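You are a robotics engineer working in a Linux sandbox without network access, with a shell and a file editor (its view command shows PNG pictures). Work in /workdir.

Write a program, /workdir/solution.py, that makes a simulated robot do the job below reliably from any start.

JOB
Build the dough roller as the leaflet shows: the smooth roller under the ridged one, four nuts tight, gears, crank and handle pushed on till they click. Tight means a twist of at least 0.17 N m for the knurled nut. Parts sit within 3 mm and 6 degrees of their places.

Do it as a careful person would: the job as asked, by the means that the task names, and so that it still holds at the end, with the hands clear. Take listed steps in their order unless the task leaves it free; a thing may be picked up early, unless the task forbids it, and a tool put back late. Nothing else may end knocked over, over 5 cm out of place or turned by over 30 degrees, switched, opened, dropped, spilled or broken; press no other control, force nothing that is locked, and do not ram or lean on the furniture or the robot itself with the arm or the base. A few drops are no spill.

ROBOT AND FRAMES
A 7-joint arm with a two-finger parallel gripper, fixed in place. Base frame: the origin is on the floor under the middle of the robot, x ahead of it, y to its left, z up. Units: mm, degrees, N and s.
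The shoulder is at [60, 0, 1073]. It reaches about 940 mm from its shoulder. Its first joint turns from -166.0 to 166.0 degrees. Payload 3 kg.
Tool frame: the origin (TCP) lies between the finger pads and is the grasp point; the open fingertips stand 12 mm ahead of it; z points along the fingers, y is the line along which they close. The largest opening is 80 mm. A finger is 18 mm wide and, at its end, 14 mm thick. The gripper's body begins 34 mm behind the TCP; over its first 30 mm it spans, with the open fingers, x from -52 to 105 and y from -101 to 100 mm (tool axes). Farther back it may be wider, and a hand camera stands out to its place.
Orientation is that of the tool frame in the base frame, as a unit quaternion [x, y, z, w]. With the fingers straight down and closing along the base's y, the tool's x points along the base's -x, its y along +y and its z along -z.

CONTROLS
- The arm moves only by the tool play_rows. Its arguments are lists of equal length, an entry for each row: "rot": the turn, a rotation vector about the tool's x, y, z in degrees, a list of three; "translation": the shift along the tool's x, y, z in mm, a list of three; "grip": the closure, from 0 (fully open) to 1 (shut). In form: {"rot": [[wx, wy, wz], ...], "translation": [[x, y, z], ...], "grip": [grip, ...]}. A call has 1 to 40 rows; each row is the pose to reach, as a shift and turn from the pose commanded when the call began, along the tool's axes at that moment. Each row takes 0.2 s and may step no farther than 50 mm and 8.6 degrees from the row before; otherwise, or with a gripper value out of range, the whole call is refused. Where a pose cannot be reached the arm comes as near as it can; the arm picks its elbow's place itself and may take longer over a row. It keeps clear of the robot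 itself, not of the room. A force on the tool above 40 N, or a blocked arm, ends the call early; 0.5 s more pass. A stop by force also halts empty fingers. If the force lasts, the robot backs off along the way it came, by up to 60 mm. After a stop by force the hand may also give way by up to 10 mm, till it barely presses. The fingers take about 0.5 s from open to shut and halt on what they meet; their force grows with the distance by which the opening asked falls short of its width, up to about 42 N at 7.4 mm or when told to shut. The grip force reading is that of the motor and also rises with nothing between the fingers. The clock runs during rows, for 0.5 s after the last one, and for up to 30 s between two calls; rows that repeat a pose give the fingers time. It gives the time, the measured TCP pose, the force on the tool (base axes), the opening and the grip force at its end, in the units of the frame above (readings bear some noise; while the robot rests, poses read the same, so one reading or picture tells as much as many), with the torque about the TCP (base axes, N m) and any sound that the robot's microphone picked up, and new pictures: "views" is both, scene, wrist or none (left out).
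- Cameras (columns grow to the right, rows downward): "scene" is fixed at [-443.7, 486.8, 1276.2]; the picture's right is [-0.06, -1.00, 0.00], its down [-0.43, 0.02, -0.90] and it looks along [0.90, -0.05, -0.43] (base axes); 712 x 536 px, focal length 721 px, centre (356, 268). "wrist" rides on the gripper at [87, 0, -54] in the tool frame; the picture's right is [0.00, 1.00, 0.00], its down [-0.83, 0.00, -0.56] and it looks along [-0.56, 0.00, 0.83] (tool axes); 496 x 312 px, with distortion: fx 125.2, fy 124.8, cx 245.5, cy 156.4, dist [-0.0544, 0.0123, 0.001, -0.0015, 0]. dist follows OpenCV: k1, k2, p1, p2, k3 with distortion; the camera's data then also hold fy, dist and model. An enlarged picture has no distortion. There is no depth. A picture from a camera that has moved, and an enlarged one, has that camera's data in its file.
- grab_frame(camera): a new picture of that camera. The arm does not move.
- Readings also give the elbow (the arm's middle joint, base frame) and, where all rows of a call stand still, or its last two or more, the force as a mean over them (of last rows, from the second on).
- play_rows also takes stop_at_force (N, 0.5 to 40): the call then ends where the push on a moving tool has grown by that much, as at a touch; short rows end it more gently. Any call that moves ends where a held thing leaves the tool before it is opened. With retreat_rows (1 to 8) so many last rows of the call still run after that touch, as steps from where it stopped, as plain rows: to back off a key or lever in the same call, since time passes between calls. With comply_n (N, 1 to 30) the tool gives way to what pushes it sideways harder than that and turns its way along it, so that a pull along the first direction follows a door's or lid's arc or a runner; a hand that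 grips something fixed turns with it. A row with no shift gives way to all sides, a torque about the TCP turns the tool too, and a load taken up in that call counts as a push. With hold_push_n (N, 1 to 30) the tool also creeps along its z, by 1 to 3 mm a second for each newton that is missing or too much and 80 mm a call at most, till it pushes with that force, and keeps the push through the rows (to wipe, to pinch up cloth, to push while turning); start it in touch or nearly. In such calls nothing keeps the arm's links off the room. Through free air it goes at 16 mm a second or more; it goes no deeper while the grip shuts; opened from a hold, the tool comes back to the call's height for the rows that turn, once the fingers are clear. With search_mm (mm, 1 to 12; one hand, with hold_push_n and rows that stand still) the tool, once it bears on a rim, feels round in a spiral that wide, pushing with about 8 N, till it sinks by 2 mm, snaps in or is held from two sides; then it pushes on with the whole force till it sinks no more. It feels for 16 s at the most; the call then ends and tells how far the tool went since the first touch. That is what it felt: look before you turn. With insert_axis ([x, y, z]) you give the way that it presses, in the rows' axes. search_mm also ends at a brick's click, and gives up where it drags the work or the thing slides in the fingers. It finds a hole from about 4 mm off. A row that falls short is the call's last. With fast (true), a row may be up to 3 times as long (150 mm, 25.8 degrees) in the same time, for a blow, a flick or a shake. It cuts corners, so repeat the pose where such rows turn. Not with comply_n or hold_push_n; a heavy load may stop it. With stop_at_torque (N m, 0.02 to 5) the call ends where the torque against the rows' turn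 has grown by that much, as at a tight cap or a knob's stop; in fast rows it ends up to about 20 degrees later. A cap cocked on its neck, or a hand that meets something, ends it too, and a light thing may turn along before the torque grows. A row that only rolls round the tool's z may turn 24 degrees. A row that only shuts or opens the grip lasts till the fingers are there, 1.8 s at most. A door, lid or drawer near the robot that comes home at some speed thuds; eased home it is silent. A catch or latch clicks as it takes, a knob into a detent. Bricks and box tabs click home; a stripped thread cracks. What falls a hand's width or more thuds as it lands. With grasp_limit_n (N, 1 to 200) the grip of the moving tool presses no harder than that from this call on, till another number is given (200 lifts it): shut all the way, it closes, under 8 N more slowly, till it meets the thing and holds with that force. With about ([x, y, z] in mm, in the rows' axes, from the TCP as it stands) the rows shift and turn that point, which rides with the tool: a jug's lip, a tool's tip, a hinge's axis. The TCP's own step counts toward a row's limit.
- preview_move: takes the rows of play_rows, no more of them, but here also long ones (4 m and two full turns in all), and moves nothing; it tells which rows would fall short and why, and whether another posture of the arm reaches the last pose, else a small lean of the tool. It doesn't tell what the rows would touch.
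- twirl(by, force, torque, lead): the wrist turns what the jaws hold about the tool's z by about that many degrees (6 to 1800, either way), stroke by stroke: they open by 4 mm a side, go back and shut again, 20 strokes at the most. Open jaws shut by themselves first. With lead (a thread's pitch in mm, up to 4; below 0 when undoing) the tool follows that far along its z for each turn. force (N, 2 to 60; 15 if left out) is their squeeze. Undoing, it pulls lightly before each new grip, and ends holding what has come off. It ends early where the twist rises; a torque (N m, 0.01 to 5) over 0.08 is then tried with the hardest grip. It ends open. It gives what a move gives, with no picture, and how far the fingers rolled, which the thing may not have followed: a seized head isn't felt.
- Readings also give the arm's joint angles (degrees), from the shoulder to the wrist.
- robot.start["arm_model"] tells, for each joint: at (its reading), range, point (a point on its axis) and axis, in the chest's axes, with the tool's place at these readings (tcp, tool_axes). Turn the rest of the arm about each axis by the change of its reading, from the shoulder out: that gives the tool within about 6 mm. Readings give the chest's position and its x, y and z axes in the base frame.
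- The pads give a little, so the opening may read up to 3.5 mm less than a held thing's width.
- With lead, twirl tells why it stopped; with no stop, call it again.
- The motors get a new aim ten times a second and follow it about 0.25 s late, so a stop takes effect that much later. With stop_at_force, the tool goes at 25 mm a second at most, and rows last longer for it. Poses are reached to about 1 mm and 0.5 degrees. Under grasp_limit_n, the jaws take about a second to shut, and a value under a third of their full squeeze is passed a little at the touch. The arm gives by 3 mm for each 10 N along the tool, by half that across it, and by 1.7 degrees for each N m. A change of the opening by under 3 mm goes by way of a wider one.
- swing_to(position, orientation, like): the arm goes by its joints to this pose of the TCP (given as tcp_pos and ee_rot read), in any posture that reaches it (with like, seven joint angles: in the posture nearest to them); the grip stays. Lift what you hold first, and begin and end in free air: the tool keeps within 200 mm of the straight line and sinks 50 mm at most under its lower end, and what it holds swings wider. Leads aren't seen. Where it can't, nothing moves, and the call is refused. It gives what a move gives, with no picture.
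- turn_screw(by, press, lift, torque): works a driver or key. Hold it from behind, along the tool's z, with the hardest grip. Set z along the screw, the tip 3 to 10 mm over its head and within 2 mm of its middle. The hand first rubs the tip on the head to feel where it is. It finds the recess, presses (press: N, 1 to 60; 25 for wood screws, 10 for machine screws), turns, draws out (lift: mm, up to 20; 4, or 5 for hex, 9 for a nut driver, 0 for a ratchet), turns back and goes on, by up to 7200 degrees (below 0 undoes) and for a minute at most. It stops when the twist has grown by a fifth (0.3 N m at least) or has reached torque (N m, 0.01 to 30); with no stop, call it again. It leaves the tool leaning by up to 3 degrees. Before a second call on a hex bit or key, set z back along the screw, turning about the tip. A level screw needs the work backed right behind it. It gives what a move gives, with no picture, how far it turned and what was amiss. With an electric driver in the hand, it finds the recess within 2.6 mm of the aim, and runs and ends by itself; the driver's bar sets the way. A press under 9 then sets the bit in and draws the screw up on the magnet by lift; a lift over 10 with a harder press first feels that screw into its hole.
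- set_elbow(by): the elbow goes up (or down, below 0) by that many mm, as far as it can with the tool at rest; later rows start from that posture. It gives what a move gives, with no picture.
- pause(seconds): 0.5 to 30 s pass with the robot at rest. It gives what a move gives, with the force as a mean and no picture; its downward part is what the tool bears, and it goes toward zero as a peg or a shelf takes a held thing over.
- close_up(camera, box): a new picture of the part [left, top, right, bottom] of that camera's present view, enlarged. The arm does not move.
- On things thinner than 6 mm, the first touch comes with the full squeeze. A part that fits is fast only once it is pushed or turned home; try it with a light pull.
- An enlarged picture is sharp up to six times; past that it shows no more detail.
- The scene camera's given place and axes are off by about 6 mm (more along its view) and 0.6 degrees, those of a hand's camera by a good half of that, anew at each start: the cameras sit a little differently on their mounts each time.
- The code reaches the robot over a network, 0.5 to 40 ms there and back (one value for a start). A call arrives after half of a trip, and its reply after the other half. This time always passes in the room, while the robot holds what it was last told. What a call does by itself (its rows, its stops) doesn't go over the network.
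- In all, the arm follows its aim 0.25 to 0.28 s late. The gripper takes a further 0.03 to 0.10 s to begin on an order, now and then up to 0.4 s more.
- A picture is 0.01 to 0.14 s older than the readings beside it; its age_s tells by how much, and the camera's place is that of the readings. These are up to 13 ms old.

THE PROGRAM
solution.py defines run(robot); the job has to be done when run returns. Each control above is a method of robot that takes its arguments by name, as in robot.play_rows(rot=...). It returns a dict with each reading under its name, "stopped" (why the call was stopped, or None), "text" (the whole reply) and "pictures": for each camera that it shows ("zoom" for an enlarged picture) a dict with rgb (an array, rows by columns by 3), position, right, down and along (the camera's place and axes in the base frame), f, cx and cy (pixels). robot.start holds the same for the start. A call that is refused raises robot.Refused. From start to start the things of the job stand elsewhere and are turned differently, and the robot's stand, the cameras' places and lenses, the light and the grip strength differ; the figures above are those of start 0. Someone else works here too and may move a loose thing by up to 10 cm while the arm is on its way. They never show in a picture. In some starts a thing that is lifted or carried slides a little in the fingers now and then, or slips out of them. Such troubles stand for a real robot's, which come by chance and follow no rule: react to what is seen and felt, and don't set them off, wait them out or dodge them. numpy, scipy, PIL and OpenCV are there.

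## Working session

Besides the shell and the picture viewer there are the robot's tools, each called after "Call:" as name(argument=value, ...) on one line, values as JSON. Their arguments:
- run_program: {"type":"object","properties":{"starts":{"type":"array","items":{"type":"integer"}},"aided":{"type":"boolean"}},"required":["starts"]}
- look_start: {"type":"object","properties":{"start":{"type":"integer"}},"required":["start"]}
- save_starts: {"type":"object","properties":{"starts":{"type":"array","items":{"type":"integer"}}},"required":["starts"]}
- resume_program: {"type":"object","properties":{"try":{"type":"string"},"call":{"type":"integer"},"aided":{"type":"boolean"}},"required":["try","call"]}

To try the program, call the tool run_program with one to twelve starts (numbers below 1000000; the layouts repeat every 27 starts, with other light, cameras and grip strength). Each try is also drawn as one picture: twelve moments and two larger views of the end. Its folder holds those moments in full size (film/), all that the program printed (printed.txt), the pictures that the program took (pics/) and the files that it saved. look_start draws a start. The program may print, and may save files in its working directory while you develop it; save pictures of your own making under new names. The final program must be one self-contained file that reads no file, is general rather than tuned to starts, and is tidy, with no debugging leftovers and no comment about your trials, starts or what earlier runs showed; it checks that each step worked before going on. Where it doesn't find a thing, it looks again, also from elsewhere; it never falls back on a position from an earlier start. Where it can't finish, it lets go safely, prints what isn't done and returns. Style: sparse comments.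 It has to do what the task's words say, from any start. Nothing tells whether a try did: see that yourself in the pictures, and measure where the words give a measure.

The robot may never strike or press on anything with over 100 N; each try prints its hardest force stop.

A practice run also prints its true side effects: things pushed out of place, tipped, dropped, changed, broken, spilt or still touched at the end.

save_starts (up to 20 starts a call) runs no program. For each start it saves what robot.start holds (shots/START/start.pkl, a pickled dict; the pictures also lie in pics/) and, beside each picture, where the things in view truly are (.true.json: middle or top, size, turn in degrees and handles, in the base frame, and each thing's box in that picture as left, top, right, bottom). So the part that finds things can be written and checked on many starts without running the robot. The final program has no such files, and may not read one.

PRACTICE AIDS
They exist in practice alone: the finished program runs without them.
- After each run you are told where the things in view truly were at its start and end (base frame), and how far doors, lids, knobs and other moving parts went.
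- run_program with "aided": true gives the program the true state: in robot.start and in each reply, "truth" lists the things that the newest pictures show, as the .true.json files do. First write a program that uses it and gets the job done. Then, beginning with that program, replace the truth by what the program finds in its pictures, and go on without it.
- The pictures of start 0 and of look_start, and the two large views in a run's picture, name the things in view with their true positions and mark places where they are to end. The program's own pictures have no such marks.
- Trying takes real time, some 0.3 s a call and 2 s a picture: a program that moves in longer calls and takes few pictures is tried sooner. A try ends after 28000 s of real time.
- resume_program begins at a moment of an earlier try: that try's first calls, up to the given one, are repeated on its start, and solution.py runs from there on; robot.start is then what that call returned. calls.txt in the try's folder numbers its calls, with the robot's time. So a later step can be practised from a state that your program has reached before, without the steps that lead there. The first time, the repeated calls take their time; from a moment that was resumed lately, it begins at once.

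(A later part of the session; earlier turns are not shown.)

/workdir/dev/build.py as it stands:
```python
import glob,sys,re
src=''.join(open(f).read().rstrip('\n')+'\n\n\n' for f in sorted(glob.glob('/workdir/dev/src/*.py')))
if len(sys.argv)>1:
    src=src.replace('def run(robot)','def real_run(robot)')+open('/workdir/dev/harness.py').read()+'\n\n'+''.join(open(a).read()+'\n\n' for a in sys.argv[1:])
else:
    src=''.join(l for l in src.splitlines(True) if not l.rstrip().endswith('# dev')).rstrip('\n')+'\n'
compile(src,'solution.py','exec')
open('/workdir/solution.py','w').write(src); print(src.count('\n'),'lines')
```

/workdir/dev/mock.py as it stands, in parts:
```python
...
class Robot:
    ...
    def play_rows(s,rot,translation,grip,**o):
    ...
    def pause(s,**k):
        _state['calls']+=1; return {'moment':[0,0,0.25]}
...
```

```bash
cd /workdir/dev; cat x_weak.py; for s in 28 34 37 38 44 45 54 56 63 67 68 80; do echo == $s; grep -h "cinch" /workdir/runs/025_start$s/log.txt | cut -c1-70; done
```

```text
CONFIG = {33: 0, 1: 0, 7: 0, 3: 0}


def nut_yaw(arm):
    r = arm.robot.grab_frame(camera='wrist')
    nuts = [t for t in r.get('truth') or [] if 'nut' in t['name'] and norm(np.array(t['centre']) - arm.reply['tcp_pos']) < 35]
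    return nuts[0]['yaw'] if nuts else None


def reading(arm, reads=4):
    ms, fs = [], []
    first = arm.reply['moment'][2], np.round(arm.force @ arm.T[:3, :3], 1)
    for _ in range(reads):
        arm.take(arm.robot.pause(seconds=0.5))
        ms.append(arm.reply['moment'][2])
    return 'q7 %.1f m0 %+.2f m %+.2f w %.1f g %.0f f0 %s f %s %s' % (arm.q[6], first[0], np.mean(ms), arm.width, arm.reply['grip_force'], first[1], np.round(arm.force @ arm.T[:3, :3], 1), arm.heard)


def rewind(arm, q7, home):
    arm.grip(36)
    arm.roll(q7 - arm.q[6])
    arm.move(pose(home, tool_axes(spin_of(arm.T))))


def quick(arm, degrees, step, **o):
    n = int(np.ceil(abs(degrees) / step))
    rot = [[0, 0, degrees * (k + 1) / n] for k in range(n)]
    rot += rot[-1:]
    t = arm.time
    try:
        arm.take(arm.robot.play_rows(rot=rot, translation=[[0, 0, 0]] * len(rot), grip=[arm.closure] * len(rot), **o))
    except arm.robot.Refused as e:
        note('refused', e)
    return 'dt %.1f %s' % (arm.time - t, tail(arm)[:80])


def only_true_nut(stack):
    DEV['skip'] = [i for i in range(19) if i != 11 and not (stack and i in (2, 3, 5, 6, 8, 9, 10))]
    stock, known = Handler.take_stock, []
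    picture = Arm.picture

    def pic(self, *a, **k):
        v = picture(self, *a, **k)
        known.extend(t['centre'] for t in _state['truth'] if 'nut' in t['name'])
        return v
    Arm.picture = pic

    def take_stock(self, *a):
        stock(self, *a)
        pts = apply(self.arm.to_frame, known)
        nuts = sorted(self.world.loose(NUT), key=lambda t: np.linalg.norm(pts - t.middle, axis=1).min())
        note('true nuts', np.unique(np.round(pts), axis=0), nuts[0].middle)
        for t in nuts[1:]:
            t.built = True
    Handler.take_stock = take_stock
    World.fixed = lambda self: [t for t in self.built() if t.kind is not NUT]


def curve(arm, n=8, step=5.6):
    ms, ws, fs = [], [], []
    for _ in range(n):
        arm.roll(step, 3)
        r = [arm.reply['moment'][2]] + [arm.robot.pause(seconds=0.5)['moment'][2] for _ in range(2)]
        ms.append(r), ws.append(arm.width), fs.append(arm.force @ arm.T[:3, :3])
    ms = np.array(ms)
    return 'mean %.2f sd %.2f f %s w %.1f-%.1f m %s' % (ms.mean(), ms.std(1).mean(), np.round(np.mean(fs, 0), 1), min(ws), max(ws), np.round(100 * ms.mean(1)).astype(int))


def experiment(b, nut):
    arm = b.arm
    y0 = nut_yaw(arm)
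    note('X engaged', y0)

    def left():
        y = nut_yaw(arm)
        return 'LEFT %s' % (y is not None and y0 is not None and wrap(y - y0))

    for _ in range(4):
        arm.take(arm.robot.twirl(by=1800, lead=PITCH, torque=TIGHT))
        note('X twirl', tail(arm), left())
        arm.aim_opening(34)
        twisted, rise = 'torque asked' in arm.text, b.nut_rise(nut)
        arm.shift((nut.middle[2] + rise + NUT_HOLD - arm.T[2, 3]) * Z, stop_at_force=6)
        if twisted:
            break
    home = np.array([*nut.middle[:2], arm.T[2, 3]])
    note('X home', arm.T[:3, 3] - nut.middle)
    for d in ((0, 0, 0), (0, 0, 0), (0, 0, 2.5), (0, 0, -3), (0, 0, -6), (2, 0, 0), (-2, 0, 0), (4, 0, 0)):
        rewind(arm, -60, home)
        arm.play([arm.T @ pose(d)])
        arm.grip(0)
        arm.roll(20, 3)
        note('X at', d, curve(arm), left())
    for step in (8, 24, 24):
        rewind(arm, -80, home)
        arm.grip(0)
        note('X roll', step, quick(arm, 168, step), reading(arm, 2), left())
    for force in (15, 28):
        rewind(arm, -60, home)
        arm.shift(18 * Z)
        arm.grip(9)
        arm.shift(-12 * Z, 1.5, stop_at_force=4)
        z = arm.T[2, 3]
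        arm.play([arm.T] * 8, hold_push_n=force)
        note('X top', force, z, arm.T[2, 3], quick(arm, 60, 6, hold_push_n=force), reading(arm), left())
        arm.shift(15 * Z)
    arm.grip(36)
    nut.tight = True
    arm.shift(50 * Z, 15)


def configure(start):
    only_true_nut(CONFIG[start])
    Builder.tighten = experiment
== 28
[525 981 1105]   cinch 0.16 22.70 44.00 [-0.08 -0.06  0.13  0.13  0.15
[554 1023 1159]   cinch 0.21 22.70 5.30 [-0.1  -0.01  0.12  0.23  0.2 
[686 1322 1476]   cinch 0.18 23.20 46.80 [-0.16 -0.08  0.05  0.19  0.1
[790 1443 1654]   cinch 0.13 23.20 47.80 [-0.07 -0.1   0.08  0.1   0.1
[923 1773 2144]   cinch 0.12 23.10 42.00 [-0.01 -0.05 -0.08 -0.14 -0.0
[1027 1893 2334]   cinch 0.14 23.20 47.20 [-0.08 -0.08 -0.12 -0.04  0.
[1170 2219 2694]   cinch 0.17 22.80 45.50 [ 0.04  0.03  0.02  0.   -0.
[1274 2341 2869]   cinch 0.15 23.70 47.90 [ 0.07  0.1   0.03 -0.05 -0.
== 34
[385 807 734]   cinch 0.28 44.90 6.90 [0.28 0.39 0.17 0.23 0.26 0.28] 
[462 1049 1085]   cinch 0.21 44.90 13.10 [ 0.02 -0.1  -0.25 -0.13 -0.1
[538 1296 1305]   cinch 0.32 45.10 12.70 [-0.12 -0.18 -0.11 -0.21  0.1
[626 1566 1543]   cinch 0.30 44.90 7.20 [-0.05 -0.14 -0.13 -0.17  0.05
== 37
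[432 830 942]   cinch 0.18 26.50 47.60 [-0.1  -0.07 -0.11 -0.05  0.12 
[536 951 1154]   cinch 0.12 26.20 47.90 [-0.08 -0.04 -0.03 -0.16  0.05
[643 1078 1318]   cinch 0.18 25.90 47.90 [-0.1  -0.08 -0.06 -0.12 -0.0
[747 1199 1481]   cinch 0.16 25.80 48.20 [-0.01 -0.1  -0.04 -0.1  -0.0
[898 1530 1887]   cinch 0.15 25.90 49.90 [-0.18 -0.14  0.    0.14  0.1
[1002 1651 2076]   cinch 0.14 26.20 47.60 [-0.12 -0.1  -0.09 -0.04  0.
[1131 1940 2409]   cinch 0.17 26.30 46.90 [-0.1  -0.14 -0.14  0.08  0.
[1180 2002 2500]   cinch 0.19 26.20 16.60 [-0.1  -0.14 -0.18 -0.03  0.
[1311 2295 2838]   cinch 0.17 26.40 44.70 [-0.05 -0.07 -0.18 -0.15 -0.
[1360 2357 2919]   cinch 0.19 26.50 17.10 [ 0.04 -0.08 -0.1  -0.07 -0.
== 38
[470 896 968]   cinch 0.17 24.90 46.10 [-0.05 -0.12 -0.12 -0.13 -0.03 
[514 954 1089]   cinch 0.20 24.80 12.80 [-0.05 -0.1  -0.09 -0.08 -0.05
[645 1248 1409]   cinch 0.17 25.20 45.00 [ 0.04 -0.04  0.01 -0.08 -0.0
[749 1370 1586]   cinch 0.18 24.60 47.70 [-0.04 -0.05 -0.03 -0.08 -0.1
[880 1663 2007]   cinch 0.18 24.70 46.20 [ 0.06  0.   -0.01 -0.08 -0.0
[984 1782 2205]   cinch 0.16 25.20 48.20 [ 0.09  0.11  0.1  -0.04 -0.0
[1132 2099 2569]   cinch 0.16 25.20 48.80 [-0.03  0.08  0.04 -0.09 -0.
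[1236 2218 2765]   cinch 0.17 25.00 47.80 [ 0.01 -0.02 -0.1  -0.06 -0.
== 44
[448 842 944]   cinch 0.16 22.70 42.60 [ 0.02 -0.04  0.03 -0.08 -0.11 
[552 962 1166]   cinch 0.17 22.70 48.10 [-0.1  -0.07 -0.06 -0.12 -0.03
[699 1315 1525]   cinch 0.17 23.10 -42.80 [ 0.11  0.16  0.16  0.14  0.
[803 1433 1712]   cinch 0.15 22.90 41.20 [-0.02  0.03  0.18  0.11  0.0
[934 1731 2147]   cinch 0.18 22.50 48.00 [-0.07 -0.01 -0.17 -0.1  -0.0
[1038 1852 2343]   cinch 0.14 23.20 47.40 [-0.12 -0.09 -0.12 -0.17 -0.
[1171 2155 2680]   cinch 0.18 23.40 42.90 [ 0.22  0.14  0.1   0.07  0.
[1265 2266 2834]   cinch 0.20 23.30 41.90 [ 0.15  0.03  0.05  0.15  0.
== 45
[434 843 944]   cinch 0.15 21.90 41.60 [-0.06 -0.04 -0.1   0.03  0.12 
[538 967 1156]   cinch 0.13 21.70 47.60 [-0.07 -0.03  0.1   0.09  0.18
[666 1256 1460]   cinch 0.16 21.70 45.90 [ 0.09  0.04  0.06  0.1   0.0
[770 1380 1629]   cinch 0.15 21.70 47.70 [ 0.09  0.06  0.04  0.02 -0. 
[898 1669 2036]   cinch 0.14 22.70 42.60 [ 0.02 -0.07 -0.07 -0.14 -0.1
[1002 1792 2232]   cinch 0.14 22.20 48.00 [-0.01 -0.06 -0.07 -0.19 -0.
[1147 2111 2598]   cinch 0.13 22.00 45.80 [ 0.09  0.07  0.08  0.03  0.
[1251 2235 2785]   cinch 0.15 22.00 48.10 [ 0.1   0.04  0.08  0.05  0.
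== 54
[446 892 911]   cinch 0.32 44.60 22.00 [-0.07 -0.21 -0.13 -0.18 -0.18 
[557 1171 1195]   cinch 0.31 43.80 33.10 [ 0.17  0.17  0.12  0.08  0.0
[648 1437 1459]   cinch 0.30 43.70 20.90 [-0.05  0.05  0.01 -0.14 -0.2
[740 1696 1760]   cinch 0.36 44.00 21.50 [ 0.07 -0.07 -0.02 -0.1  -0.1
== 56
[430 867 856]   cinch 0.20 28.00 -0.90 [0.16 0.19 0.21 0.2 ] [21.8 21.
[593 1206 1205]   cinch 0.15 27.60 47.90 [ 0.13  0.12  0.07  0.1   0.0
[687 1316 1356]   cinch 0.19 28.00 41.90 [ 0.17  0.15  0.1   0.11  0.1
[744 1533 1553]   cinch 0.20 28.60 2.30 [0.13 0.21 0.2  0.12 0.12] [21
[902 1876 2002]   cinch 0.18 27.80 46.80 [-0.17 -0.14  0.03  0.18  0.1
[946 1934 2087]   cinch 0.21 28.50 13.20 [-0.12 -0.09 -0.21  0.04  0.2
== 63
[487 942 1045]   cinch 0.18 29.80 48.30 [ 0.15  0.1   0.14  0.11 -0.03
[576 1046 1188]   cinch 0.20 29.70 39.30 [ 0.15  0.2   0.12  0.12  0. 
[677 1311 1443]   cinch 0.20 29.80 28.40 [ 0.03  0.05  0.06  0.01  0.0
[808 1606 1816]   cinch 0.19 30.70 44.80 [-0.17 -0.09  0.15  0.17  0.2
[837 1648 1883]   cinch 0.25 29.60 4.30 [-0.13 -0.03  0.07  0.3   0.2 
[958 1990 2192]   cinch 0.22 29.70 -2.00 [0.29 0.14 0.21] [21.8 22.1 2
== 67
[427 845 929]   cinch 0.22 37.00 32.80 [ 0.14  0.03  0.02 -0.04 -0.05 
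[513 1100 1183]   cinch 0.21 36.80 18.90 [-0.01 -0.02 -0.07 -0.03 -0.1
[594 1342 1425]   cinch 0.21 37.10 16.00 [-0.09 -0.18 -0.2  -0.07  0.2
[686 1615 1679]   cinch 0.22 36.60 14.10 [-0.08 -0.06 -0.15 -0.2  -0.1
== 68
[444 836 910]   cinch 0.12 20.90 48.50 [ 0.05  0.03 -0.01 -0.08 -0.04 
[548 957 1115]   cinch 0.12 21.20 47.70 [ 0.07  0.11  0.08 -0.04 -0.02
[680 1252 1413]   cinch 0.13 21.00 46.50 [-0.08 -0.09  0.09  0.11  0.1
[784 1372 1574]   cinch 0.15 20.90 47.30 [-0.15 -0.04  0.1   0.16  0.1
[916 1676 1969]   cinch 0.12 21.40 46.70 [ 0.04  0.14  0.11  0.06  0.0
[1020 1795 2156]   cinch 0.10 20.80 47.50 [-0.11  0.09  0.12  0.06  0.
[1163 2110 2507]   cinch 0.15 20.80 46.90 [ 0.11  0.06  0.07  0.09  0.
[1267 2230 2711]   cinch 0.13 21.40 47.80 [ 0.07  0.2   0.06  0.04  0.
== 80
[464 896 958]   cinch 0.13 22.60 47.20 [-0.03 -0.08 -0.06 -0.12 -0.05 
[568 1016 1172]   cinch 0.18 23.40 47.70 [-0.01 -0.04 -0.06 -0.11 -0.1
[699 1308 1495]   cinch 0.16 23.30 44.40 [-0.02 -0.03  0.03  0.06 -0.0
[803 1428 1671]   cinch 0.17 22.70 47.60 [ 0.05  0.01 -0.07 -0.07 -0.0
[934 1718 2103]   cinch 0.16 23.10 41.20 [ 0.14  0.11  0.12  0.04  0.0
[1038 1837 2305]   cinch 0.14 23.00 47.50 [ 0.08  0.03  0.03  0.06  0.
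[1196 2196 2714]   cinch 0.16 22.70 46.40 [-0.14  0.03  0.14  0.18  0.
[1300 2315 2892]   cinch 0.17 22.90 47.60 [-0.14 -0.11  0.12  0.19  0.
```

```bash
cd /workdir/runs; ls -d 02[0-3]_* | tr '\n' ' '; echo; for d in 021_start33 022_start33; do echo == $d; grep -h " X " $d/log.txt | cut -c1-260 | head -40; done
```

```text
020_start10 020_start11 020_start17 020_start18 020_start29 020_start33 020_start36 020_start41 020_start46 020_start7 021_start1 021_start3 021_start33 021_start7 022_start1 022_start3 022_start33 022_start7 023_start1 023_start20 023_start21 023_start22 023_start23 023_start24 023_start25 023_start26 023_start29 023_start33 
== 021_start33
[55 162 158] X twirl fingers rolled: 1010.0 | strokes: 7 17.00
[59 232 216] X twirl fingers rolled: 1080.0 | strokes: 7 16.00
[63 254 231] X twirl fingers rolled: 55.0 | strokes: 2 | stopped: the twist at the wrist rose to the torque asked for -43.00
[73 271 246] X roll 3 dt 7.5  q7 7.9 m0 +0.03 m +0.03 w 22.6 g 20 f0 [0.  2.3 0.2] f [0.4 2.7 0.1]  -54.00
[81 288 260] X roll 3 dt 7.5  q7 9.8 m0 -0.05 m -0.06 w 22.7 g 20 f0 [-1.2 -1.9 -0.2] f [-2.1 -1.6 -0.1]  -54.00
[89 303 271] X roll 8 dt 5.5  q7 95.5 m0 -0.02 m -0.03 w 22.6 g 20 f0 [-2.1 -3.  -1.3] f [-1.3 -2.9 -0.8]  -54.00
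[97 312 277] X roll 8 dt 0.7 out of reach, approached as far as the arm can: row 1 (row 1: joint 7 at its end q7 118.7 m0 +0.07 m +0.10 w 22.1 g 20 f0 [0.2 0.1 0.2] f [-0.2 -0.3 -0.1]  -54.00
[105 319 283] X roll 24 dt 0.7 out of reach, approached as far as the arm can: row 1 (row 1: joint 7 at its end q7 118.6 m0 +0.07 m +0.04 w 22.1 g 20 f0 [0.  2.7 0. ] f [ 0.1  2.5 -0.2]  -54.00
[113 327 289] X roll 24 dt 1.1 out of reach, approached as far as the arm can: row 1 (row 1: joint 2, 7 at its  q7 118.7 m0 +0.15 m +0.16 w 21.9 g 20 f0 [ 5.1 -3.4 -1. ] f [ 4.1 -3.2  0.1]  -54.00
[121 335 296] X roll 24 dt 0.8 out of reach, approached as far as the arm can: row 1 (row 1: joint 2, 7 at its  q7 118.6 m0 +0.09 m +0.08 w 22.0 g 20 f0 [-0.9  0.6  0. ] f [-0.1 -0.8 -0.2]  -54.00
[128 341 301] X roll 70 dt 0.0  q7 118.6 m0 +0.08 m +0.08 w 22.2 g 20 f0 [-0.4 -1.  -0.1] f [ 0.3 -1.5  0.1]  -54.00
[135 348 307] X roll 70 dt 0.0  q7 118.5 m0 +0.06 m +0.07 w 21.9 g 20 f0 [-0.1  0.5  0.1] f [-0.2  0.8 -0.2]  -54.00
[144 357 315] X shift (1.50 0 0) q7 118.4 m0 +0.12 m +0.15 w 21.9 g 20 f0 [-3.   1.7 -2.4] f [-3.   1.1 -2.5] 
[149 362 320] X shift (1.50 0 0) q7 118.5 m0 +0.16 m +0.15 w 21.9 g 20 f0 [-6.8  3.  -2.9] f [-7.2  3.3 -2.5] 
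[154 367 326] X shift (-3 0 0) q7 118.3 m0 +0.12 m +0.14 w 21.9 g 20 f0 [ 4.1  2.4 -2. ] f [ 4.8  2.  -2. ] 
[159 373 332] X shift (0 0 -2) q7 118.3 m0 +0.15 m +0.16 w 21.8 g 20 f0 [3.1 0.4 1.7] f [2.9 0.3 1.6] 
[164 378 338] X shift (0 0 -2) q7 118.4 m0 +0.22 m +0.16 w 21.9 g 20 f0 [0.7 0.5 8.8] f [-0.5 -0.3  9. ] 
[177 392 351] X top 15 166.79 166.69 dt 0.7 out of reach, approached as far as the arm can: row 1 (row 1: joint 7 at its end q7 118.9 m0 +0.05 m +0.04 w 10.2 g 0 f0 [ -2.7  -1.9 -15. ] f [ -2.5  -1.9 -15.8]  -54.00
[191 407 365] X top 28 166.69 166.59 dt 0.7 out of reach, approached as far as the arm can: row 1 (row 1: joint 7 at its end q7 118.8 m0 +0.00 m -0.02 w 9.9 g 1 f0 [ -3.8  -1.3 -26.5] f [ -3.2  -2.5 -27.2]  -54.00
[205 422 376] X top 28 166.70 166.60 dt 0.7 out of reach, approached as far as the arm can: row 1 (row 1: joint 7 at its end q7 119.1 m0 -0.04 m -0.10 w 9.3 g 0 f0 [ -2.8  -2.9 -26.7] f [ -3.2  -2.5 -26.7]  -54.00
[208 424 377] X end -54.00
== 022_start33
[55 102 129] X engaged -54.00
[57 162 176] X twirl fingers rolled: 1010.0 | strokes: 7 LEFT 70.0
[61 231 229] X twirl fingers rolled: 1080.0 | strokes: 7 LEFT 70.0
[65 253 244] X twirl fingers rolled: 56.0 | strokes: 2 | stopped: the twist at the wrist rose to the torque asked for LEFT 11.0
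[67 255 245] X home [-0.11  0.45  8.46]
[98 292 282] X at (0 0 0) mean 0.14 sd 0.02 f [0.6 1.  0.7] w 21.8-23.5 m [12 21 14 20 17 14  7  2] LEFT 0.0
[129 328 317] X at (0 0 0) mean 0.08 sd 0.02 f [-0.2  1.1 -0.7] w 21.8-23.5 m [ -2 -10  24  21  14   6  11   2] LEFT 0.0
[160 364 352] X at (0 0 2.50) mean 0.09 sd 0.02 f [ 0.6  1.8 -1.2] w 21.6-23.5 m [-2 -7 24 21 21 12  4  1] LEFT 0.0
[191 402 387] X at (0 0 -3) mean 0.06 sd 0.02 f [ 0.1  0.6 -0. ] w 21.7-22.8 m [ -4 -12  18  20  11   9   4   2] LEFT 0.0
[222 439 420] X at (0 0 -6) mean 0.06 sd 0.02 f [-0.9 -1.6 -0. ] w 21.5-23.0 m [ -2 -17  13  19  18  12   8   0] LEFT 0.0
[253 475 454] X at (2 0 0) mean 0.10 sd 0.01 f [ 1.4  4.4 -0.5] w 22.1-23.3 m [ 0 -8 19 23 19 15  9  1] LEFT 0.0
[284 512 489] X at (-2 0 0) mean 0.10 sd 0.02 f [-0.9 -3.5 -1.1] w 21.9-23.6 m [ 1 -8 24 22 19 14  6  1] LEFT 0.0
[315 549 524] X at (4 0 0) mean 0.11 sd 0.01 f [ 1.4  4.5 -0.6] w 21.9-23.4 m [ 0 -6 23 24 18 13 10  3] LEFT 0.0
[323 564 536] X roll 8 dt 4.9  q7 84.5 m0 +0.05 m +0.04 w 23.2 g 20 f0 [-0.3  1.  -0.4] f [ 0.1 -0.3 -0. ]  LEFT 0.0
[331 576 544] X roll 24 dt 2.1  q7 87.6 m0 +0.02 m +0.01 w 23.2 g 20 f0 [-1.5 -2.6  0.3] f [-1.4 -2.7 -0.3]  LEFT 0.0
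[339 589 553] X roll 24 dt 2.1  q7 88.6 m0 -0.16 m -0.17 w 23.4 g 20 f0 [ 0.8 -0.6 -0.3] f [ 0.3 -0.1  0.1]  LEFT 0.0
[352 610 568] X top 15 166.76 166.66 dt 2.7  q7 4.9 m0 +0.10 m +0.06 w 8.2 g 0 f0 [  3.8  -2.9 -14.6] f [  3.8  -3.4 -13.5]  LEFT 0.0
[366 630 583] X top 28 166.66 166.56 dt 2.7  q7 0.0 m0 +0.10 m +0.17 w 7.1 g 0 f0 [  8.7  -7.9 -27.6] f [  8.6  -8.3 -29.3]  LEFT 0.0
```

```bash
cd /workdir/runs; grep -h "twirl" 025_start68/log.txt | cut -c1-330 | head -10; grep -i -h -B1 -A3 "torque asked" 025_start68/texts.txt | cut -c1-400 | head -20
```

```text
[336 645 592]   twirl [-0.64  0.97 10.72] [-0.06 -0.04  0.06] 34.90 102.40 fingers rolled: 1090.0 | strokes: 7
[339 721 671]   twirl [-0.01  1.18  8.32] [ 0.27  0.08 -0.15] 35.30 57.90 fingers rolled: 1045.0 | strokes: 8 | stopped: the twist at the wrist rose to the torque asked for
[569 1047 1178]   twirl [-0.53  1.42 13.39] [-0.05  0.05  0.01] 36.90 103.90 fingers rolled: 960.0 | strokes: 6
[572 1115 1237]   twirl [-0.11  1.13  8.59] [-0.21 -0.01 -0.25] 34.90 103.50 fingers rolled: 1080.0 | strokes: 7
[575 1139 1257]   twirl [-0.04  1.35  8.19] [ 0.02 -0.05 -0.07] 35.00 32.20 fingers rolled: 148.0 | strokes: 3 | stopped: the twist at the wrist rose to the torque asked for
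[805 1470 1638]   twirl [-0.31  0.67 10.92] [-0.18  0.29 -0.02] 36.60 98.90 fingers rolled: 1150.0 | strokes: 7
[808 1548 1719]   twirl [-0.17  0.52  8.62] [0.05 0.18 0.01] 35.60 19.20 fingers rolled: 1035.0 | strokes: 8
[811 1560 1773]   twirl [0.18 1.44 8.42] [-0.09  0.05  0.12] 36.00 25.60 fingers rolled: 2.0 | strokes: 2 | stopped: the twist at the wrist rose to the torque asked for
[1055 1920 2258]   twirl [0.08 0.55 9.39] [-0.11 -0.4  -0.01] 34.60 103.10 fingers rolled: 1140.0 | strokes: 7
[1058 1995 2326]   twirl [0.22 0.55 8.89] [0.3  0.05 0.1 ] 35.10 23.10 fingers rolled: 1045.0 | strokes: 8 | stopped: the twist at the wrist rose to the torque asked for
strokes: 8
stopped: the twist at the wrist rose to the torque asked for
#340 close_up {'camera': 'wrist', 'box': [153.40934605838336, 149.3259817281364, 332.0728202667648, 261.711070343086]}

#341 play_rows {'rot': (3, [0.0, 0.0, 0.0]), 'translation': (3, [0.0, -0.0, -0.49]), 'grip': (3, 0.57), 'stop_at_force': 6}
--
strokes: 3
stopped: the twist at the wrist rose to the torque asked for
#576 close_up {'camera': 'wrist', 'box': [153.48889773328102, 152.7886868863509, 324.28270129171534, 260.22349880214017]}

#577 play_rows {'rot': (3, [0.0, 0.0, 0.0]), 'translation': (3, [0.0, 0.0, -0.57]), 'grip': (3, 0.57), 'stop_at_force': 6}
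--
strokes: 2
stopped: the twist at the wrist rose to the torque asked for
#812 close_up {'camera': 'wrist', 'box': [152.409195251945, 150.33740396802307, 328.0936275668455, 260.8485791338476]}

#813 play_rows {'rot': (3, [0.0, 0.0, 0.0]), 'translation': (3, [0.0, -0.0, -0.22]), 'grip': (3, 0.57), 'stop_at_force': 6}
--
strokes: 8
stopped: the twist at the wrist rose to the torque asked for
```

```bash
cd /workdir/runs; for d in 023_start33 023_start1; do echo == $d; grep -h -A4 "cinch" $d/log.txt | grep -v "^\[.*\] [a-zA-Z]" | tr '\n' ' ' | sed 's/ cinch/\ncinch/g' | sed 's/  */ /g' | cut -c1-300; echo; done; for d in 022_start1 022_start7 022_start3; do echo == $d;  grep -h " X at" $d/log.txt | cut -c1-200; done
```

```text
== 023_start33
[416 766 846] 
cinch 0.12 20.40 47.20 [-0.06 -0.1 -0.03 0.07 0.12 0.12 0.07 0.07 0.07 0.01 0.03 0.03 -0.01 -0.04 -0.04 -0.04 -0.08 -0.17 0.05 0.14] [22.8 22.1 21.7 21.7 22. 22.3 22.7 22.8 23.1 23.2 23.2 23.2 23.1 23. 22.8 22.9 22.2 21.5 21.4 21.5] [520 886 1021] 
cinch 0.14 20.00 47.50 [-0.07 -0.06 -0.1 0.11 0.16 0.12 0.11 0.1 0.08 0.05 0.04 0.03 -0.04 -0.04 0. -0.03 -0.12 -0.09 0.01 0.12] [23. 22.2 21.9 21.8 21.9 22.1 22.5 22.8 22.8 23.1 23.1 23.1 23.1 23.4 23.4 22.9 22.4 22. 21.7 21.7] -- [650 1176 1328] 
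cinch 0.12 19.80 48.00 [-0.08 -0.05 -0.07 -0.1 -0.05 0.17 0.12 0.12 0.07 0.09 0.05 0.06 0.06 0.04 0.03 -0.04 -0.07 -0.09 -0.06 -0.1 ] [22.9 22.8 22.6 22.2 22.2 22.2 22.3 22.3 22.6 22.7 23. 23.6 23.3 23.3 23.3 23.2 22.7 23. 22.5 21.9] [754 1296 1494] 
cinch 0.12 19.90 47.90 [-0.01 -0.03 -0.06 -0.07 -0.13 0. 0.12 0.12 0.13 0.1 0.07 0.07 0.06 0.04 0.02 -0.01 -0.02 -0.07 -0.09 -0.11] [23.1 22.7 22.6 22.3 21.8 21.6 21.7 22.2 22.3 22.9 22.9 23.2 23.4 23.4 23.4 23.2 22.8 22.8 22.2 22.4] -- [885 1589 1816] 
cinch 0.10 20.10 47.50 [-0.08 0. 0.07 0.12 0.07 0.07 0.03 0.06 0.06 0.07 0. -0.03 -0.01 -0.04 -0.03 -0.06 -0.11 0.04 0.15 0.13] [21.9 21.8 21.8 21.9 22.2 22.6 23. 22.8 23.2 23.3 23.3 23.3 23.2 23.1 22.4 22.2 22. 21.9 21.9 22.2] [989 1708 1986] 
cinch 0.11 20.50 46.90 [-0.05 -0.14 0.06 0.13 0.09 0.08 0.1 0.07 0.06 0.02 0. -0.03 -0.01 -0.03 -0.06 -0.07 -0.12 -0.01 0.12 0.15] [22.5 22. 21.7 21.7 22.3 22.2 22.8 22.9 23.1 23.3 23.3 23.3 23.2 23.1 23.2 22.8 21.8 21.6 21.6 22.1] -- [1120 1998 2280] 
cinch 0.12 20.20 45.90 [ 0.07 0.04 0.04 0.02 -0.03 -0.03 -0.08 -0.09 -0.1 -0.1 0.14 0.13 0.12 0.07 0.09 0.06 0.07 0.05 0. 0. ] [23.3 23.4 23.5 23.5 23.1 23. 22.9 22.5 22.3 21.9 21.8 21.8 22.1 22.2 22.4 22.6 23.3 23.4 23.2 23.2] [1224 2116 2443] 
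cinch 0.13 20.60 47.50 [ 0.03 0.06 0.02 0.01 -0.01 -0.02 -0.08 -0.08 -0.1 -0.12 -0. 0.14 0.12 0.14 0.1 0.08 0.07 0.04 0.02 -0.01] [23. 23.4 23.2 23.2 23.2 23.1 23.1 22.8 22.3 22. 21.8 21.8 22.1 22.3 22.7 23. 23.1 23.2 23.1 23.1] 

== 023_start1
[481 918 987] 
cinch 0.14 20.70 44.50 [-0.11 0.06 0.14 0.14 0.09 0.08 0.07 0.06 0.07 -0. -0.01 -0.04 -0.07 -0.05 -0.08 -0.07 -0.09 0.03 0.15 0.13] [22.2 21.8 21.8 21.9 22.4 22.8 23.1 22.9 23.1 23.2 23.2 23. 22.9 22.9 22.6 22.4 21.7 21.6 21.7 22.2] [585 1039 1163] 
cinch 0.13 20.90 47.90 [-0.09 0.02 0.11 0.13 0.13 0.12 0.07 0.11 0.08 0.01 -0. -0.03 -0.03 -0.06 -0.05 -0.07 -0.06 0.14 0.1 0.13] [21.8 21.9 21.9 22.5 22.4 22.6 22.9 23. 23.1 23.3 23.3 23.1 23. 22.7 22.7 22.1 21.8 21.8 21.8 22.4] -- [715 1332 1476] 
cinch 0.15 21.20 46.60 [-0.12 -0.03 0.18 0.13 0.09 0.15 0.1 0.07 0.08 0.03 0.01 0.01 -0.08 -0.03 -0.04 -0.11 -0.05 0.12 0.16 0.12] [21.5 21.8 21.8 22.3 22.4 22.8 22.8 23.4 23.5 23.3 23.3 23.3 23.2 22.8 22.4 22.2 21.8 21.8 21.8 22.3] [819 1451 1647] 
cinch 0.17 21.40 47.80 [-0.13 -0.07 0.11 0.18 0.17 0.14 0.08 0.04 0.02 -0.04 -0.01 -0.07 -0.04 -0.04 -0.13 -0.16 -0.11 0.07 0.16 0.14] [22.4 22.1 22.1 21.9 22.5 22.4 23. 23.2 23.3 23.4 23.4 23.3 23.2 23.1 22.9 22.1 21.9 21.9 21.9 22.4] -- [931 1725 1923] 
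cinch 0.20 20.90 30.90 [ 0.09 0.13 0.02 0. 0.04 0.03 -0.11 -0. -0.09 -0.11 -0.1 0.07 0.12 0.21 0.19 0.17] [23. 22.9 22.9 23.1 23.1 23.2 23.1 22.8 22.6 22.5 21.7 21.6 21.6 21.7 22. 22.3] -- [1074 2048 2241] 
cinch 0.14 20.60 44.20 [-0.07 -0.09 -0.1 -0.07 0.11 0.14 0.13 0.12 0.12 0.04 0.04 0.07 0. -0.04 -0. -0.05 -0.08 -0.05 -0.11 -0.01] [23. 22.6 22.1 22. 22. 22.1 22.5 22.5 22.5 23.1 23.1 23.2 23.1 23.1 23.1 23. 22.9 22.7 22.2 21.7] [1178 2168 2403] 
cinch 0.15 21.40 46.90 [-0.05 -0.1 -0.1 0.08 0.15 0.14 0.12 0.09 0.07 0.05 0. 0.02 -0. -0.07 -0.03 -0.08 -0.09 -0.12 -0.02 0.17] [22.9 22.5 22.1 21.9 22. 22.1 22.7 22.9 23. 23.1 23.2 23.1 23.1 23.1 23. 22.9 22.5 22. 21.9 21.9] 

== 022_start1
[124 351 307] X at (0 0 0) mean 0.10 sd 0.02 f [-0.1 -0.8  0.3] w 21.6-23.3 m [-2 -9 20 17 20 17 16  5] LEFT 0.0
[155 388 340] X at (0 0 0) mean 0.10 sd 0.02 f [-0.5 -1.7 -0.3] w 21.8-23.4 m [  0  -3 -12  33  22  19  12  10] LEFT 0.0
[186 426 375] X at (0 0 2.50) mean 0.11 sd 0.02 f [ 0.2 -0.3  0.6] w 21.4-23.2 m [ 2 -2 -8 28 23 15 16 11] LEFT 0.0
[217 462 409] X at (0 0 -3) mean 0.09 sd 0.02 f [-0.4 -1.1 -0.4] w 21.7-23.0 m [  4  -1 -10  20  21  16  14  10] LEFT 0.0
[248 500 442] X at (0 0 -6) mean 0.08 sd 0.02 f [-0.1  0.2 -0.3] w 21.3-23.2 m [  2  -1 -11  15  23  14  15  10] LEFT 0.0
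[279 536 476] X at (2 0 0) mean 0.11 sd 0.02 f [ 1.1  3.2 -0.1] w 21.7-23.6 m [ 6  0 -8 23 23 20 17 11] LEFT 0.0
[310 573 509] X at (-2 0 0) mean 0.11 sd 0.02 f [-1.  -3.4 -0.6] w 21.8-23.5 m [ 0  2 -6 27 20 24 10  9] LEFT 0.0
[341 610 543] X at (4 0 0) mean 0.13 sd 0.02 f [ 2.6  6.5 -0.1] w 21.8-23.3 m [ 7  0 -4 27 25 24 16 12] LEFT 0.0
== 022_start7
[122 356 311] X at (0 0 0) mean 0.24 sd 0.02 f [ 0.3 -0.8 -0.2] w 21.5-23.0 m [ 31  24  11  -1 -12  44  55  41] LEFT 0.0
[153 393 349] X at (0 0 0) mean 0.24 sd 0.02 f [ 0.1 -0.1  0.1] w 21.2-22.8 m [28 16  2 -9 18 59 46 36] LEFT 0.0
[184 430 383] X at (0 0 2.50) mean 0.26 sd 0.02 f [-0.  -0.1 -0.4] w 21.4-23.1 m [26 18  4 -7 23 59 50 36] LEFT 0.0
[215 467 419] X at (0 0 -3) mean 0.22 sd 0.04 f [ 0.7  1.8 -0.6] w 21.3-22.9 m [21 13  3 -8 14 52 48 35] LEFT 0.0
[246 504 453] X at (0 0 -6) mean 0.26 sd 0.02 f [-1.1 -3.6 -0. ] w 21.1-22.6 m [30 17  7 -9 16 61 48 40] LEFT 0.0
[277 540 488] X at (2 0 0) mean 0.26 sd 0.02 f [1.2 3.2 0. ] w 21.1-22.8 m [ 33  17   4 -10  28  55  47  38] LEFT 0.0
[308 577 523] X at (-2 0 0) mean 0.26 sd 0.02 f [-0.5 -2.1 -0.1] w 21.5-22.8 m [24 14  4 -8 22 59 50 40] LEFT 0.0
[339 614 559] X at (4 0 0) mean 0.16 sd 0.02 f [13.1  5.8 -4.5] w 0.0-22.4 m [17 20 29 41  1  3  6 10] LEFT 5.0
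== 022_start3
[108 306 291] X at (0 0 0) mean 0.11 sd 0.02 f [-0.9 -2.  -0.3] w 21.8-23.4 m [ 0 22 22 18 16  9  3  0] LEFT 2.0
[139 344 326] X at (0 0 0) mean 0.09 sd 0.02 f [-0.  -0.1 -0. ] w 21.7-23.3 m [-11  20  24  17  14   8   5  -2] LEFT 2.0
[170 382 363] X at (0 0 2.50) mean 0.11 sd 0.02 f [-0.5 -1.9 -0.4] w 21.9-23.5 m [-9 21 25 22 13  9  5  2] LEFT 2.0
[201 420 404] X at (0 0 -3) mean 0.07 sd 0.02 f [ 0.1  0.4 -2.1] w 21.6-23.1 m [-11  14  16  17  13   7   3  -2] LEFT 2.0
[232 457 438] X at (0 0 -6) mean 0.07 sd 0.01 f [-0.1  0.3 -0.5] w 21.6-23.1 m [-10  14  21  16   9   8   3  -4] LEFT 2.0
[263 494 473] X at (2 0 0) mean 0.11 sd 0.02 f [ 1.6  4.4 -0.6] w 21.9-23.2 m [-8 22 20 22 13 11  4  1] LEFT 2.0
[294 532 509] X at (-2 0 0) mean 0.10 sd 0.02 f [-0.4 -1.1  0.1] w 21.9-23.5 m [-11  23  24  16  16   8   3   2] LEFT 2.0
[325 570 546] X at (4 0 0) mean 0.13 sd 0.02 f [ 2.   5.1 -0.6] w 21.9-23.6 m [-8 19 26 19 21 14  9  1] LEFT 2.0
```

```bash
cd /workdir/runs; for d in 025_start68 025_start45; do echo == $d; grep -h -A4 "cinch" $d/log.txt | grep -v "^\[.*\] [a-zA-Z]" | tr '\n' ' ' | sed 's/ cinch/\ncinch/g' | sed 's/  */ /g' | cut -c1-260; echo; done
```

```text
== 025_start68
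[444 836 910] 
cinch 0.12 20.90 48.50 [ 0.05 0.03 -0.01 -0.08 -0.04 -0.06 -0.06 -0.12 -0.11 0.09 0.06 0.12 0.13 0.11 0.13 0.08 0.02 0.02 -0. -0.03] [23.1 23.2 23.2 23.2 23.1 22.8 22.9 22.1 22. 21.9 21.9 21.8 22.5 22.6 22.6 23. 23.1 23.4 23.4 23. ] [548 957 1115] 
cinch 0.12 21.20 47.70 [ 0.07 0.11 0.08 -0.04 -0.02 -0.04 -0.12 -0.07 -0.09 -0.12 -0.04 0.13 0.11 0.09 0.09 0.06 0.06 0.03 0.04 0.02] [23.2 22.9 23. 23.4 23.4 22.9 23. 22.8 22.4 21.9 21.8 21.8 22. 22.5 22.7 23. 23.1 23.2 23.1 23.1] -- [680 1252 1413] 
cinch 0.13 21.00 46.50 [-0.08 -0.09 0.09 0.11 0.12 0.14 0.05 0.15 -0. -0. -0.05 -0.04 -0.07 -0.07 -0.11 -0.1 -0.08 0.11 0.18 0.13] [22.4 22. 22. 22.3 22.3 22.6 23.1 23.2 23.3 23.3 23.3 23.2 23.1 22.8 22.5 22. 21.6 21.6 22.1 22.1] [784 1372 1574] 
cinch 0.15 20.90 47.30 [-0.15 -0.04 0.1 0.16 0.13 0.12 0.11 0.07 -0.01 0.07 -0. 0. 0.02 -0.04 -0.08 -0.09 -0.2 0.1 0.18 0.05] [22. 21.7 21.7 22.1 21.9 22.6 22.7 23.1 23.2 23.1 23.1 23.2 23.1 22.9 22.8 22.3 22.3 22.2 22. 22.2] -- [916 1676 1969] 
cinch 0.12 21.40 46.70 [ 0.04 0.14 0.11 0.06 0.06 0.07 0.02 0.03 0.03 -0.06 -0.05 -0.06 -0.07 -0.07 -0.2 0.1 0.12 0.13 0.11 0.13] [21.7 22. 22.4 22.5 22.9 23.1 23.2 23.4 23.4 23.4 23.3 23.1 22.8 22.3 22. 21.9 22. 22.3 22.6 22.8] [1020 1795 2156] 
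cinch 0.10 20.80 47.50 [-0.11 0.09 0.12 0.06 0.13 0.02 0.04 0.12 0.05 0.01 -0.02 -0.02 -0.09 -0.14 -0.11 -0.19 0.07 0.14 0.1 0.11] [21.8 21.8 21.7 22.3 22.6 23. 23.3 23.4 23.3 23.3 23.5 23.4 22.8 22.6 22. 21.8 21.8 22. 22.2 22.3] -- [1163 2110 2507] 
cinch 0.15 20.80 46.90 [ 0.11 0.06 0.07 0.09 0.04 0.01 -0.04 0.01 -0.05 -0.18 -0.08 -0.09 0.09 0.2 0.11 0.12 0.1 0.09 0.05 0.04] [22.6 23. 23.3 23.4 23.1 23.1 23.1 23.3 23.1 22.8 22.2 22. 22. 22.1 22.3 22.7 22.9 23. 23.2 23.2] [1267 2230 2711] 
cinch 0.13 21.40 47.80 [ 0.07 0.2 0.06 0.04 0.06 -0.02 -0.07 -0.05 -0.08 -0.1 -0.15 -0.12 -0.03 0.14 0.11 0.13 0.11 0.04 0.1 0.08] [22.4 22.9 22.9 23. 23.5 23.5 23.5 23.4 23.1 22.9 22.6 21.7 21.6 21.6 22.1 22.5 22.7 22.7 23. 23.1] 

== 025_start45
[434 843 944] 
cinch 0.15 21.90 41.60 [-0.06 -0.04 -0.1 0.03 0.12 0.18 0.1 0.11 0.14 0.11 0.06 0.02 -0.03 -0.02 -0.07 -0.1 -0.07 -0.1 -0.06 0.08] [22.7 22.3 22.3 21.8 21.8 21.9 22.2 22.6 22.8 23.3 23.4 23.2 23.2 23.1 22.6 22.9 22.4 21.9 22. 22. ] [538 967 1156] 
cinch 0.13 21.70 47.60 [-0.07 -0.03 0.1 0.09 0.18 0.08 0.11 0.08 0.07 0.03 0.03 -0.01 -0.02 -0.06 -0.08 -0.08 -0.09 0.02 0.16 0.15] [22.1 21.8 21.8 21.9 22.3 22.5 22.8 23.1 23. 23.1 23.2 23.4 23.3 23. 22.7 22.4 21.8 21.7 21.8 22.1] -- [666 1256 1460] 
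cinch 0.16 21.70 45.90 [ 0.09 0.04 0.06 0.1 0.02 0. -0.07 -0.04 -0.06 -0.06 -0.11 0.03 0.14 0.18 0.1 0.09 0.07 0.04 0.05 0. ] [22.6 22.9 23.2 23.1 23.1 23. 22.9 22.9 22.6 22.4 21.7 21.6 21.7 21.9 22.4 22.8 23. 23. 23.1 23.4] [770 1380 1629] 
cinch 0.15 21.70 47.70 [ 0.09 0.06 0.04 0.02 -0. -0.03 -0.07 -0.04 -0.09 -0.07 -0.1 0.05 0.17 0.13 0.12 0.1 0.13 0.11 0.03 -0.05] [22.6 23.2 22.9 23. 23. 23.3 23.2 23. 22.7 22.2 22.1 22. 22.1 22.4 22.5 22.8 22.8 23. 23.1 23.2] -- [898 1669 2036] 
cinch 0.14 22.70 42.60 [ 0.02 -0.07 -0.07 -0.14 -0.13 -0.02 0.07 0.16 0.12 0.09 0.1 0.09 0.07 0.07 0.03 0.04 -0.02 -0.02 -0.05 -0.08] [23. 23.2 22.6 22.1 22. 21.8 21.8 21.9 22. 22.7 22.5 23.2 23. 23.1 23.3 23.4 23.4 22.8 22.7 22.3] [1002 1792 2232] 
cinch 0.14 22.20 48.00 [-0.01 -0.06 -0.07 -0.19 -0.1 0.12 0.16 0.12 0.13 0.08 0.07 0.07 0.06 0.02 -0.05 -0.04 -0.06 -0.05 -0.07 -0.07] [22.9 22.7 22.6 22.1 21.8 21.8 22. 22.5 22.7 22.9 23. 23. 23. 23.1 22.9 22.8 22.9 22.6 22.2 21.7] -- [1147 2111 2598] 
cinch 0.13 22.00 45.80 [ 0.09 0.07 0.08 0.03 0. -0.03 -0.01 -0.06 -0.06 -0.11 -0.12 -0.03 0.1 0.14 0.12 0.1 0.1 0.01 0.02 0.05] [22.8 23. 23.1 23.2 23.1 23.2 23.2 22.9 22.7 22.5 21.9 21.9 21.9 22.2 22.4 22.7 22.8 22.9 23. 23.1] [1251 2235 2785] 
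cinch 0.15 22.00 48.10 [ 0.1 0.04 0.08 0.05 0.01 0.04 -0.04 -0.04 -0.1 -0.07 -0.14 -0. 0.15 0.15 0.09 0.1 0.1 0.07 0.04 0.01] [22.8 22.7 23.1 23.2 23.4 23. 23. 23. 22.8 22.3 22.3 21.9 21.9 22.3 22.3 22.5 22.8 23. 23.1 23.4] 
```

```bash
cd /workdir/runs; sed -n 338,346p 025_start68/calls.txt | cut -c1-200; cp /workdir/solution.py /workdir/dev/final_025.py; cat > /workdir/solution.py <<'EOF'
import numpy as np


def run(robot):
    state = {'g': 0.57, 'r': robot.start}

    def rows(angles, hold=2):
        angles = list(angles) + [angles[-1]] * hold
        state['r'] = robot.play_rows(rot=[[0, 0, float(a)] for a in angles], translation=[[0, 0, 0]] * len(angles), grip=[state['g']] * len(angles))
        return state['r']

    def roll(d, step=8.0, hold=2):
        return rows(np.linspace(0, d, int(np.ceil(abs(d) / step)) + 1)[1:] if abs(d) > 0.01 else [0], hold)

    def grip(g):
        state['g'] = g
        rows([0])

    for d, step, hold in ((3, 3, 2), (5.6, 2.9, 2), (6, 6, 2), (3, 1, 2), (4, 1, 2), (6, 1.5, 2), (3, 3, 0), (5.6, 2.9, 0), (9, 3, 2)):
        grip(0.57)
        roll(-60 - state['r']['joint angles'][6])
        grip(1.0)
        roll(20, 3)
        ms, ws = [], []
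        for _ in range(int(50 / d)):
            r = roll(d, step, hold)
            ms.append([r['moment'][2]] + [robot.pause(seconds=0.5)['moment'][2] for _ in range(4)])
            ws.append(r['grip_width'])
        ms = np.array(ms)
        print((d, step, hold), 'g', r['grip_force'], 'by reading', np.round(100 * ms.mean(0)).astype(int), 'by step', np.round(100 * ms.mean(1)).astype(int), 'w', min(ws), max(ws))
    grip(0.57)
EOF
```

```text
338 646.4 s play_rows
339 720.9 s twirl
340 720.9 s close_up
341 722.1 s play_rows
342 726.0 s play_rows
343 727.4 s play_rows
344 731.7 s play_rows
345 732.8 s play_rows
346 733.8 s pause
```

Call:
resume_program(try="025_start68", call=341)

```text
start 68: the program ran to its end; ended at 1315 s after 522 calls; force stops 0; side effects: none; picture: runs/026_start68/film.png
truly, at the start (base frame, mm): feed block middle [259.0, 764.0, 790.0], turned -123.0 degrees; outlet ramp middle [342.0, 702.0, 777.0], turned 94.0 degrees; tall block middle [98.0, 583.0, 779.0], turned -96.0 degrees; tall block middle [206.0, 845.0, 777.0], turned -161.0 degrees; middle block middle [171.0, 403.0, 773.0], turned -122.0 degrees; middle block middle [24.0, 673.0, 761.0], turned -52.0 degrees; cap block middle [308.0, 522.0, 764.0], turned 179.0 degrees; cap block middle [452.0, 658.0, 764.0], turned -1.0 degrees; smooth roller middle [317.0, 323.0, 774.0], turned -135.0 degrees; ridged roller middle [484.0, 156.0, 774.0], turned -135.0 degrees; guard plate middle [210.0, 620.0, 772.0], turned -45.0 degrees; gear middle [587.0, 197.0, 772.0], turned -135.0 degrees; gear middle [640.0, 250.0, 772.0], turned -135.0 degrees; roller crank middle [678.0, 172.0, 771.0], turned -135.0 degrees; crank handle middle [627.0, 105.0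, 767.0], turned -135.0 degrees; knurled nut middle [607.0, 355.0, 759.0], turned 161.0 degrees
truly, at the end (base frame, mm): outlet ramp middle [399.0, 400.0, 793.0], turned -45.0 degrees; tall block middle [380.0, 485.0, 795.0], turned 135.0 degrees; tall block middle [486.0, 380.0, 795.0], turned 135.0 degrees; middle block middle [487.0, 380.0, 844.0], turned -45.0 degrees; middle block middle [379.0, 485.0, 844.0], turned -45.0 degrees; cap block middle [486.0, 380.0, 877.0], turned 136.0 degrees; cap block middle [380.0, 486.0, 877.0], turned -45.0 degrees; smooth roller middle [444.0, 421.0, 823.0], turned -135.0 degrees; ridged roller middle [438.0, 427.0, 865.0], turned -135.0 degrees; guard plate middle [432.0, 432.0, 902.0], turned -45.0 degrees; gear middle [587.0, 197.0, 772.0], turned -135.0 degrees; gear middle [640.0, 250.0, 772.0], turned -135.0 degrees; roller crank middle [678.0, 172.0, 771.0], turned -135.0 degrees; crank handle middle [627.0, 105.0, 767.0], turned -135.0 degrees; knurled nut middle [596.0, 45.0, 759.0], turned 159.0 degrees; knurled nut middle [793.0, 150.0, 747.0], turned 112.0 degrees
(3, 3, 2) g 21.0 by reading [8 7 4 6 4] by step [-4  5 13  9 19 22 11  9 11  9  3  0  3 -1 -7 -4] w 21.7 23.4
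(5.6, 2.9, 2) g 21.1 by reading [6 0 4 1 3] by step [ -5 -10   9  12   5   6   9  -2] w 21.8 23.3
(6, 6, 2) g 20.7 by reading [ 5  4 -1  0  2] by step [-4 -6  8 11  4  5  2 -3] w 21.8 23.3
(3, 1, 2) g 21.2 by reading [8 4 5 1 2] by step [ -3  -6  -3  -7 -10   5  15  15  11  10   9   9  10   4   5  -2] w 21.9 23.3
(4, 1, 2) g 21.1 by reading [ 8  4  1  3 -1] by step [ -6  -4 -11 -10  11  20  15  10   3   2   5   0] w 21.8 23.4
(6, 1.5, 2) g 21.0 by reading [ 8  6 -1 -2 -1] by step [ -5  -8 -10  12  16   8   5  -3] w 21.8 23.4
(3, 3, 0) g 21.0 by reading [12  5  3  3  1] by step [  8  -1  -2  -5  -7 -11   8  18  14   8  17  10   9   8   2   2] w 21.7 23.5
(5.6, 2.9, 0) g 21.4 by reading [8 4 2 5 5] by step [-1 -5 -6  3 27 11  6  2] w 21.7 23.2
(9, 3, 2) g 21.4 by reading [4 5 3 1 5] by step [-5 -6 21  5  4] w 21.9 23.5
```

```bash
cd /workdir/dev; python build.py
```

```text
2457 lines
```

```bash
cd /workdir; python - <<'EOF'
import ast,re,collections
src=open('solution.py').read()
t=ast.parse(src)
words=collections.Counter(re.findall(r'[A-Za-z_]\w*',src))
for n in ast.walk(t):
    if isinstance(n,(ast.FunctionDef,ast.ClassDef)) and words[n.name]<2: print('unused def',n.name)
    if isinstance(n,ast.FunctionDef):
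        st={x.id for x in ast.walk(n) if isinstance(x,ast.Name) and isinstance(x.ctx,ast.Store)}|{a.arg for a in n.args.args}
        ld={x.id for x in ast.walk(n) if isinstance(x,ast.Name) and isinstance(x.ctx,ast.Load)}
        u=st-ld-{'_','self'}
        if u: print('unused local',n.name,u)
for n in t.body:
    if isinstance(n,ast.Assign):
        for x in ast.walk(n):
            if isinstance(x,ast.Name) and isinstance(x.ctx,ast.Store) and words[x.id]<2: print('unused const',x.id)
    if isinstance(n,(ast.Import,ast.ImportFrom)):
        for a in n.names:
            if words[a.asname or a.name]<2: print('unused import',a.name)
sa={x.attr for x in ast.walk(t) if isinstance(x,ast.Attribute) and isinstance(x.ctx,ast.Store)}
la={x.attr for x in ast.walk(t) if isinstance(x,ast.Attribute) and isinstance(x.ctx,ast.Load)}
print('attrs never read',sa-la)
print('longest',max(map(len,src.splitlines())))
EOF
head -20 solution.py; grep -n "#" solution.py | cut -c1-170
```

```text
unused local seen_edges {'world'}
unused local green_blobs {'count'}
unused local locate {'merit'}
unused def project
attrs never read {'spread', 'checked', 'sigma'}
longest 156
"""Builds the dough roller of the leaflet. Units: mm, degrees, N."""
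import itertools

import cv2
import numpy as np
from scipy.spatial import cKDTree
from scipy.spatial.transform import Rotation

cv2.setNumThreads(1)

# ---------------------------------------------------------------- frames

X, Y, Z = np.eye(3)
DOWN = np.diag([-1.0, 1.0, -1.0])


def unit(v):
    v = np.asarray(v, float)
    return v / np.maximum(np.linalg.norm(v, axis=-1, keepdims=True), 1e-12)

11:# ---------------------------------------------------------------- frames
89:# ---------------------------------------------------------------- shapes
232:# ---------------------------------------------------------------- the kit
233:# The kit's frame: on the board under the middle of the base, x to the crank's side, y away from the label.
402:# ---------------------------------------------------------------- pictures
568:# ---------------------------------------------------------------- finding things
806:# ---------------------------------------------------------------- arm
884:        # With the forearm nearly along the tool, the wrist may lie far round the tool's axis.
1049:# ---------------------------------------------------------------- the base and the camera's mount
1156:# ---------------------------------------------------------------- what stands where
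1433:# ---------------------------------------------------------------- planning grasps
1736:# ---------------------------------------------------------------- looking, carrying and picking
2056:# ---------------------------------------------------------------- putting together
2277:            # Strain left in the arm could pull the part off as the fingers open.
2338:                # A nut that slides past the thread is taken to be upside down.
```

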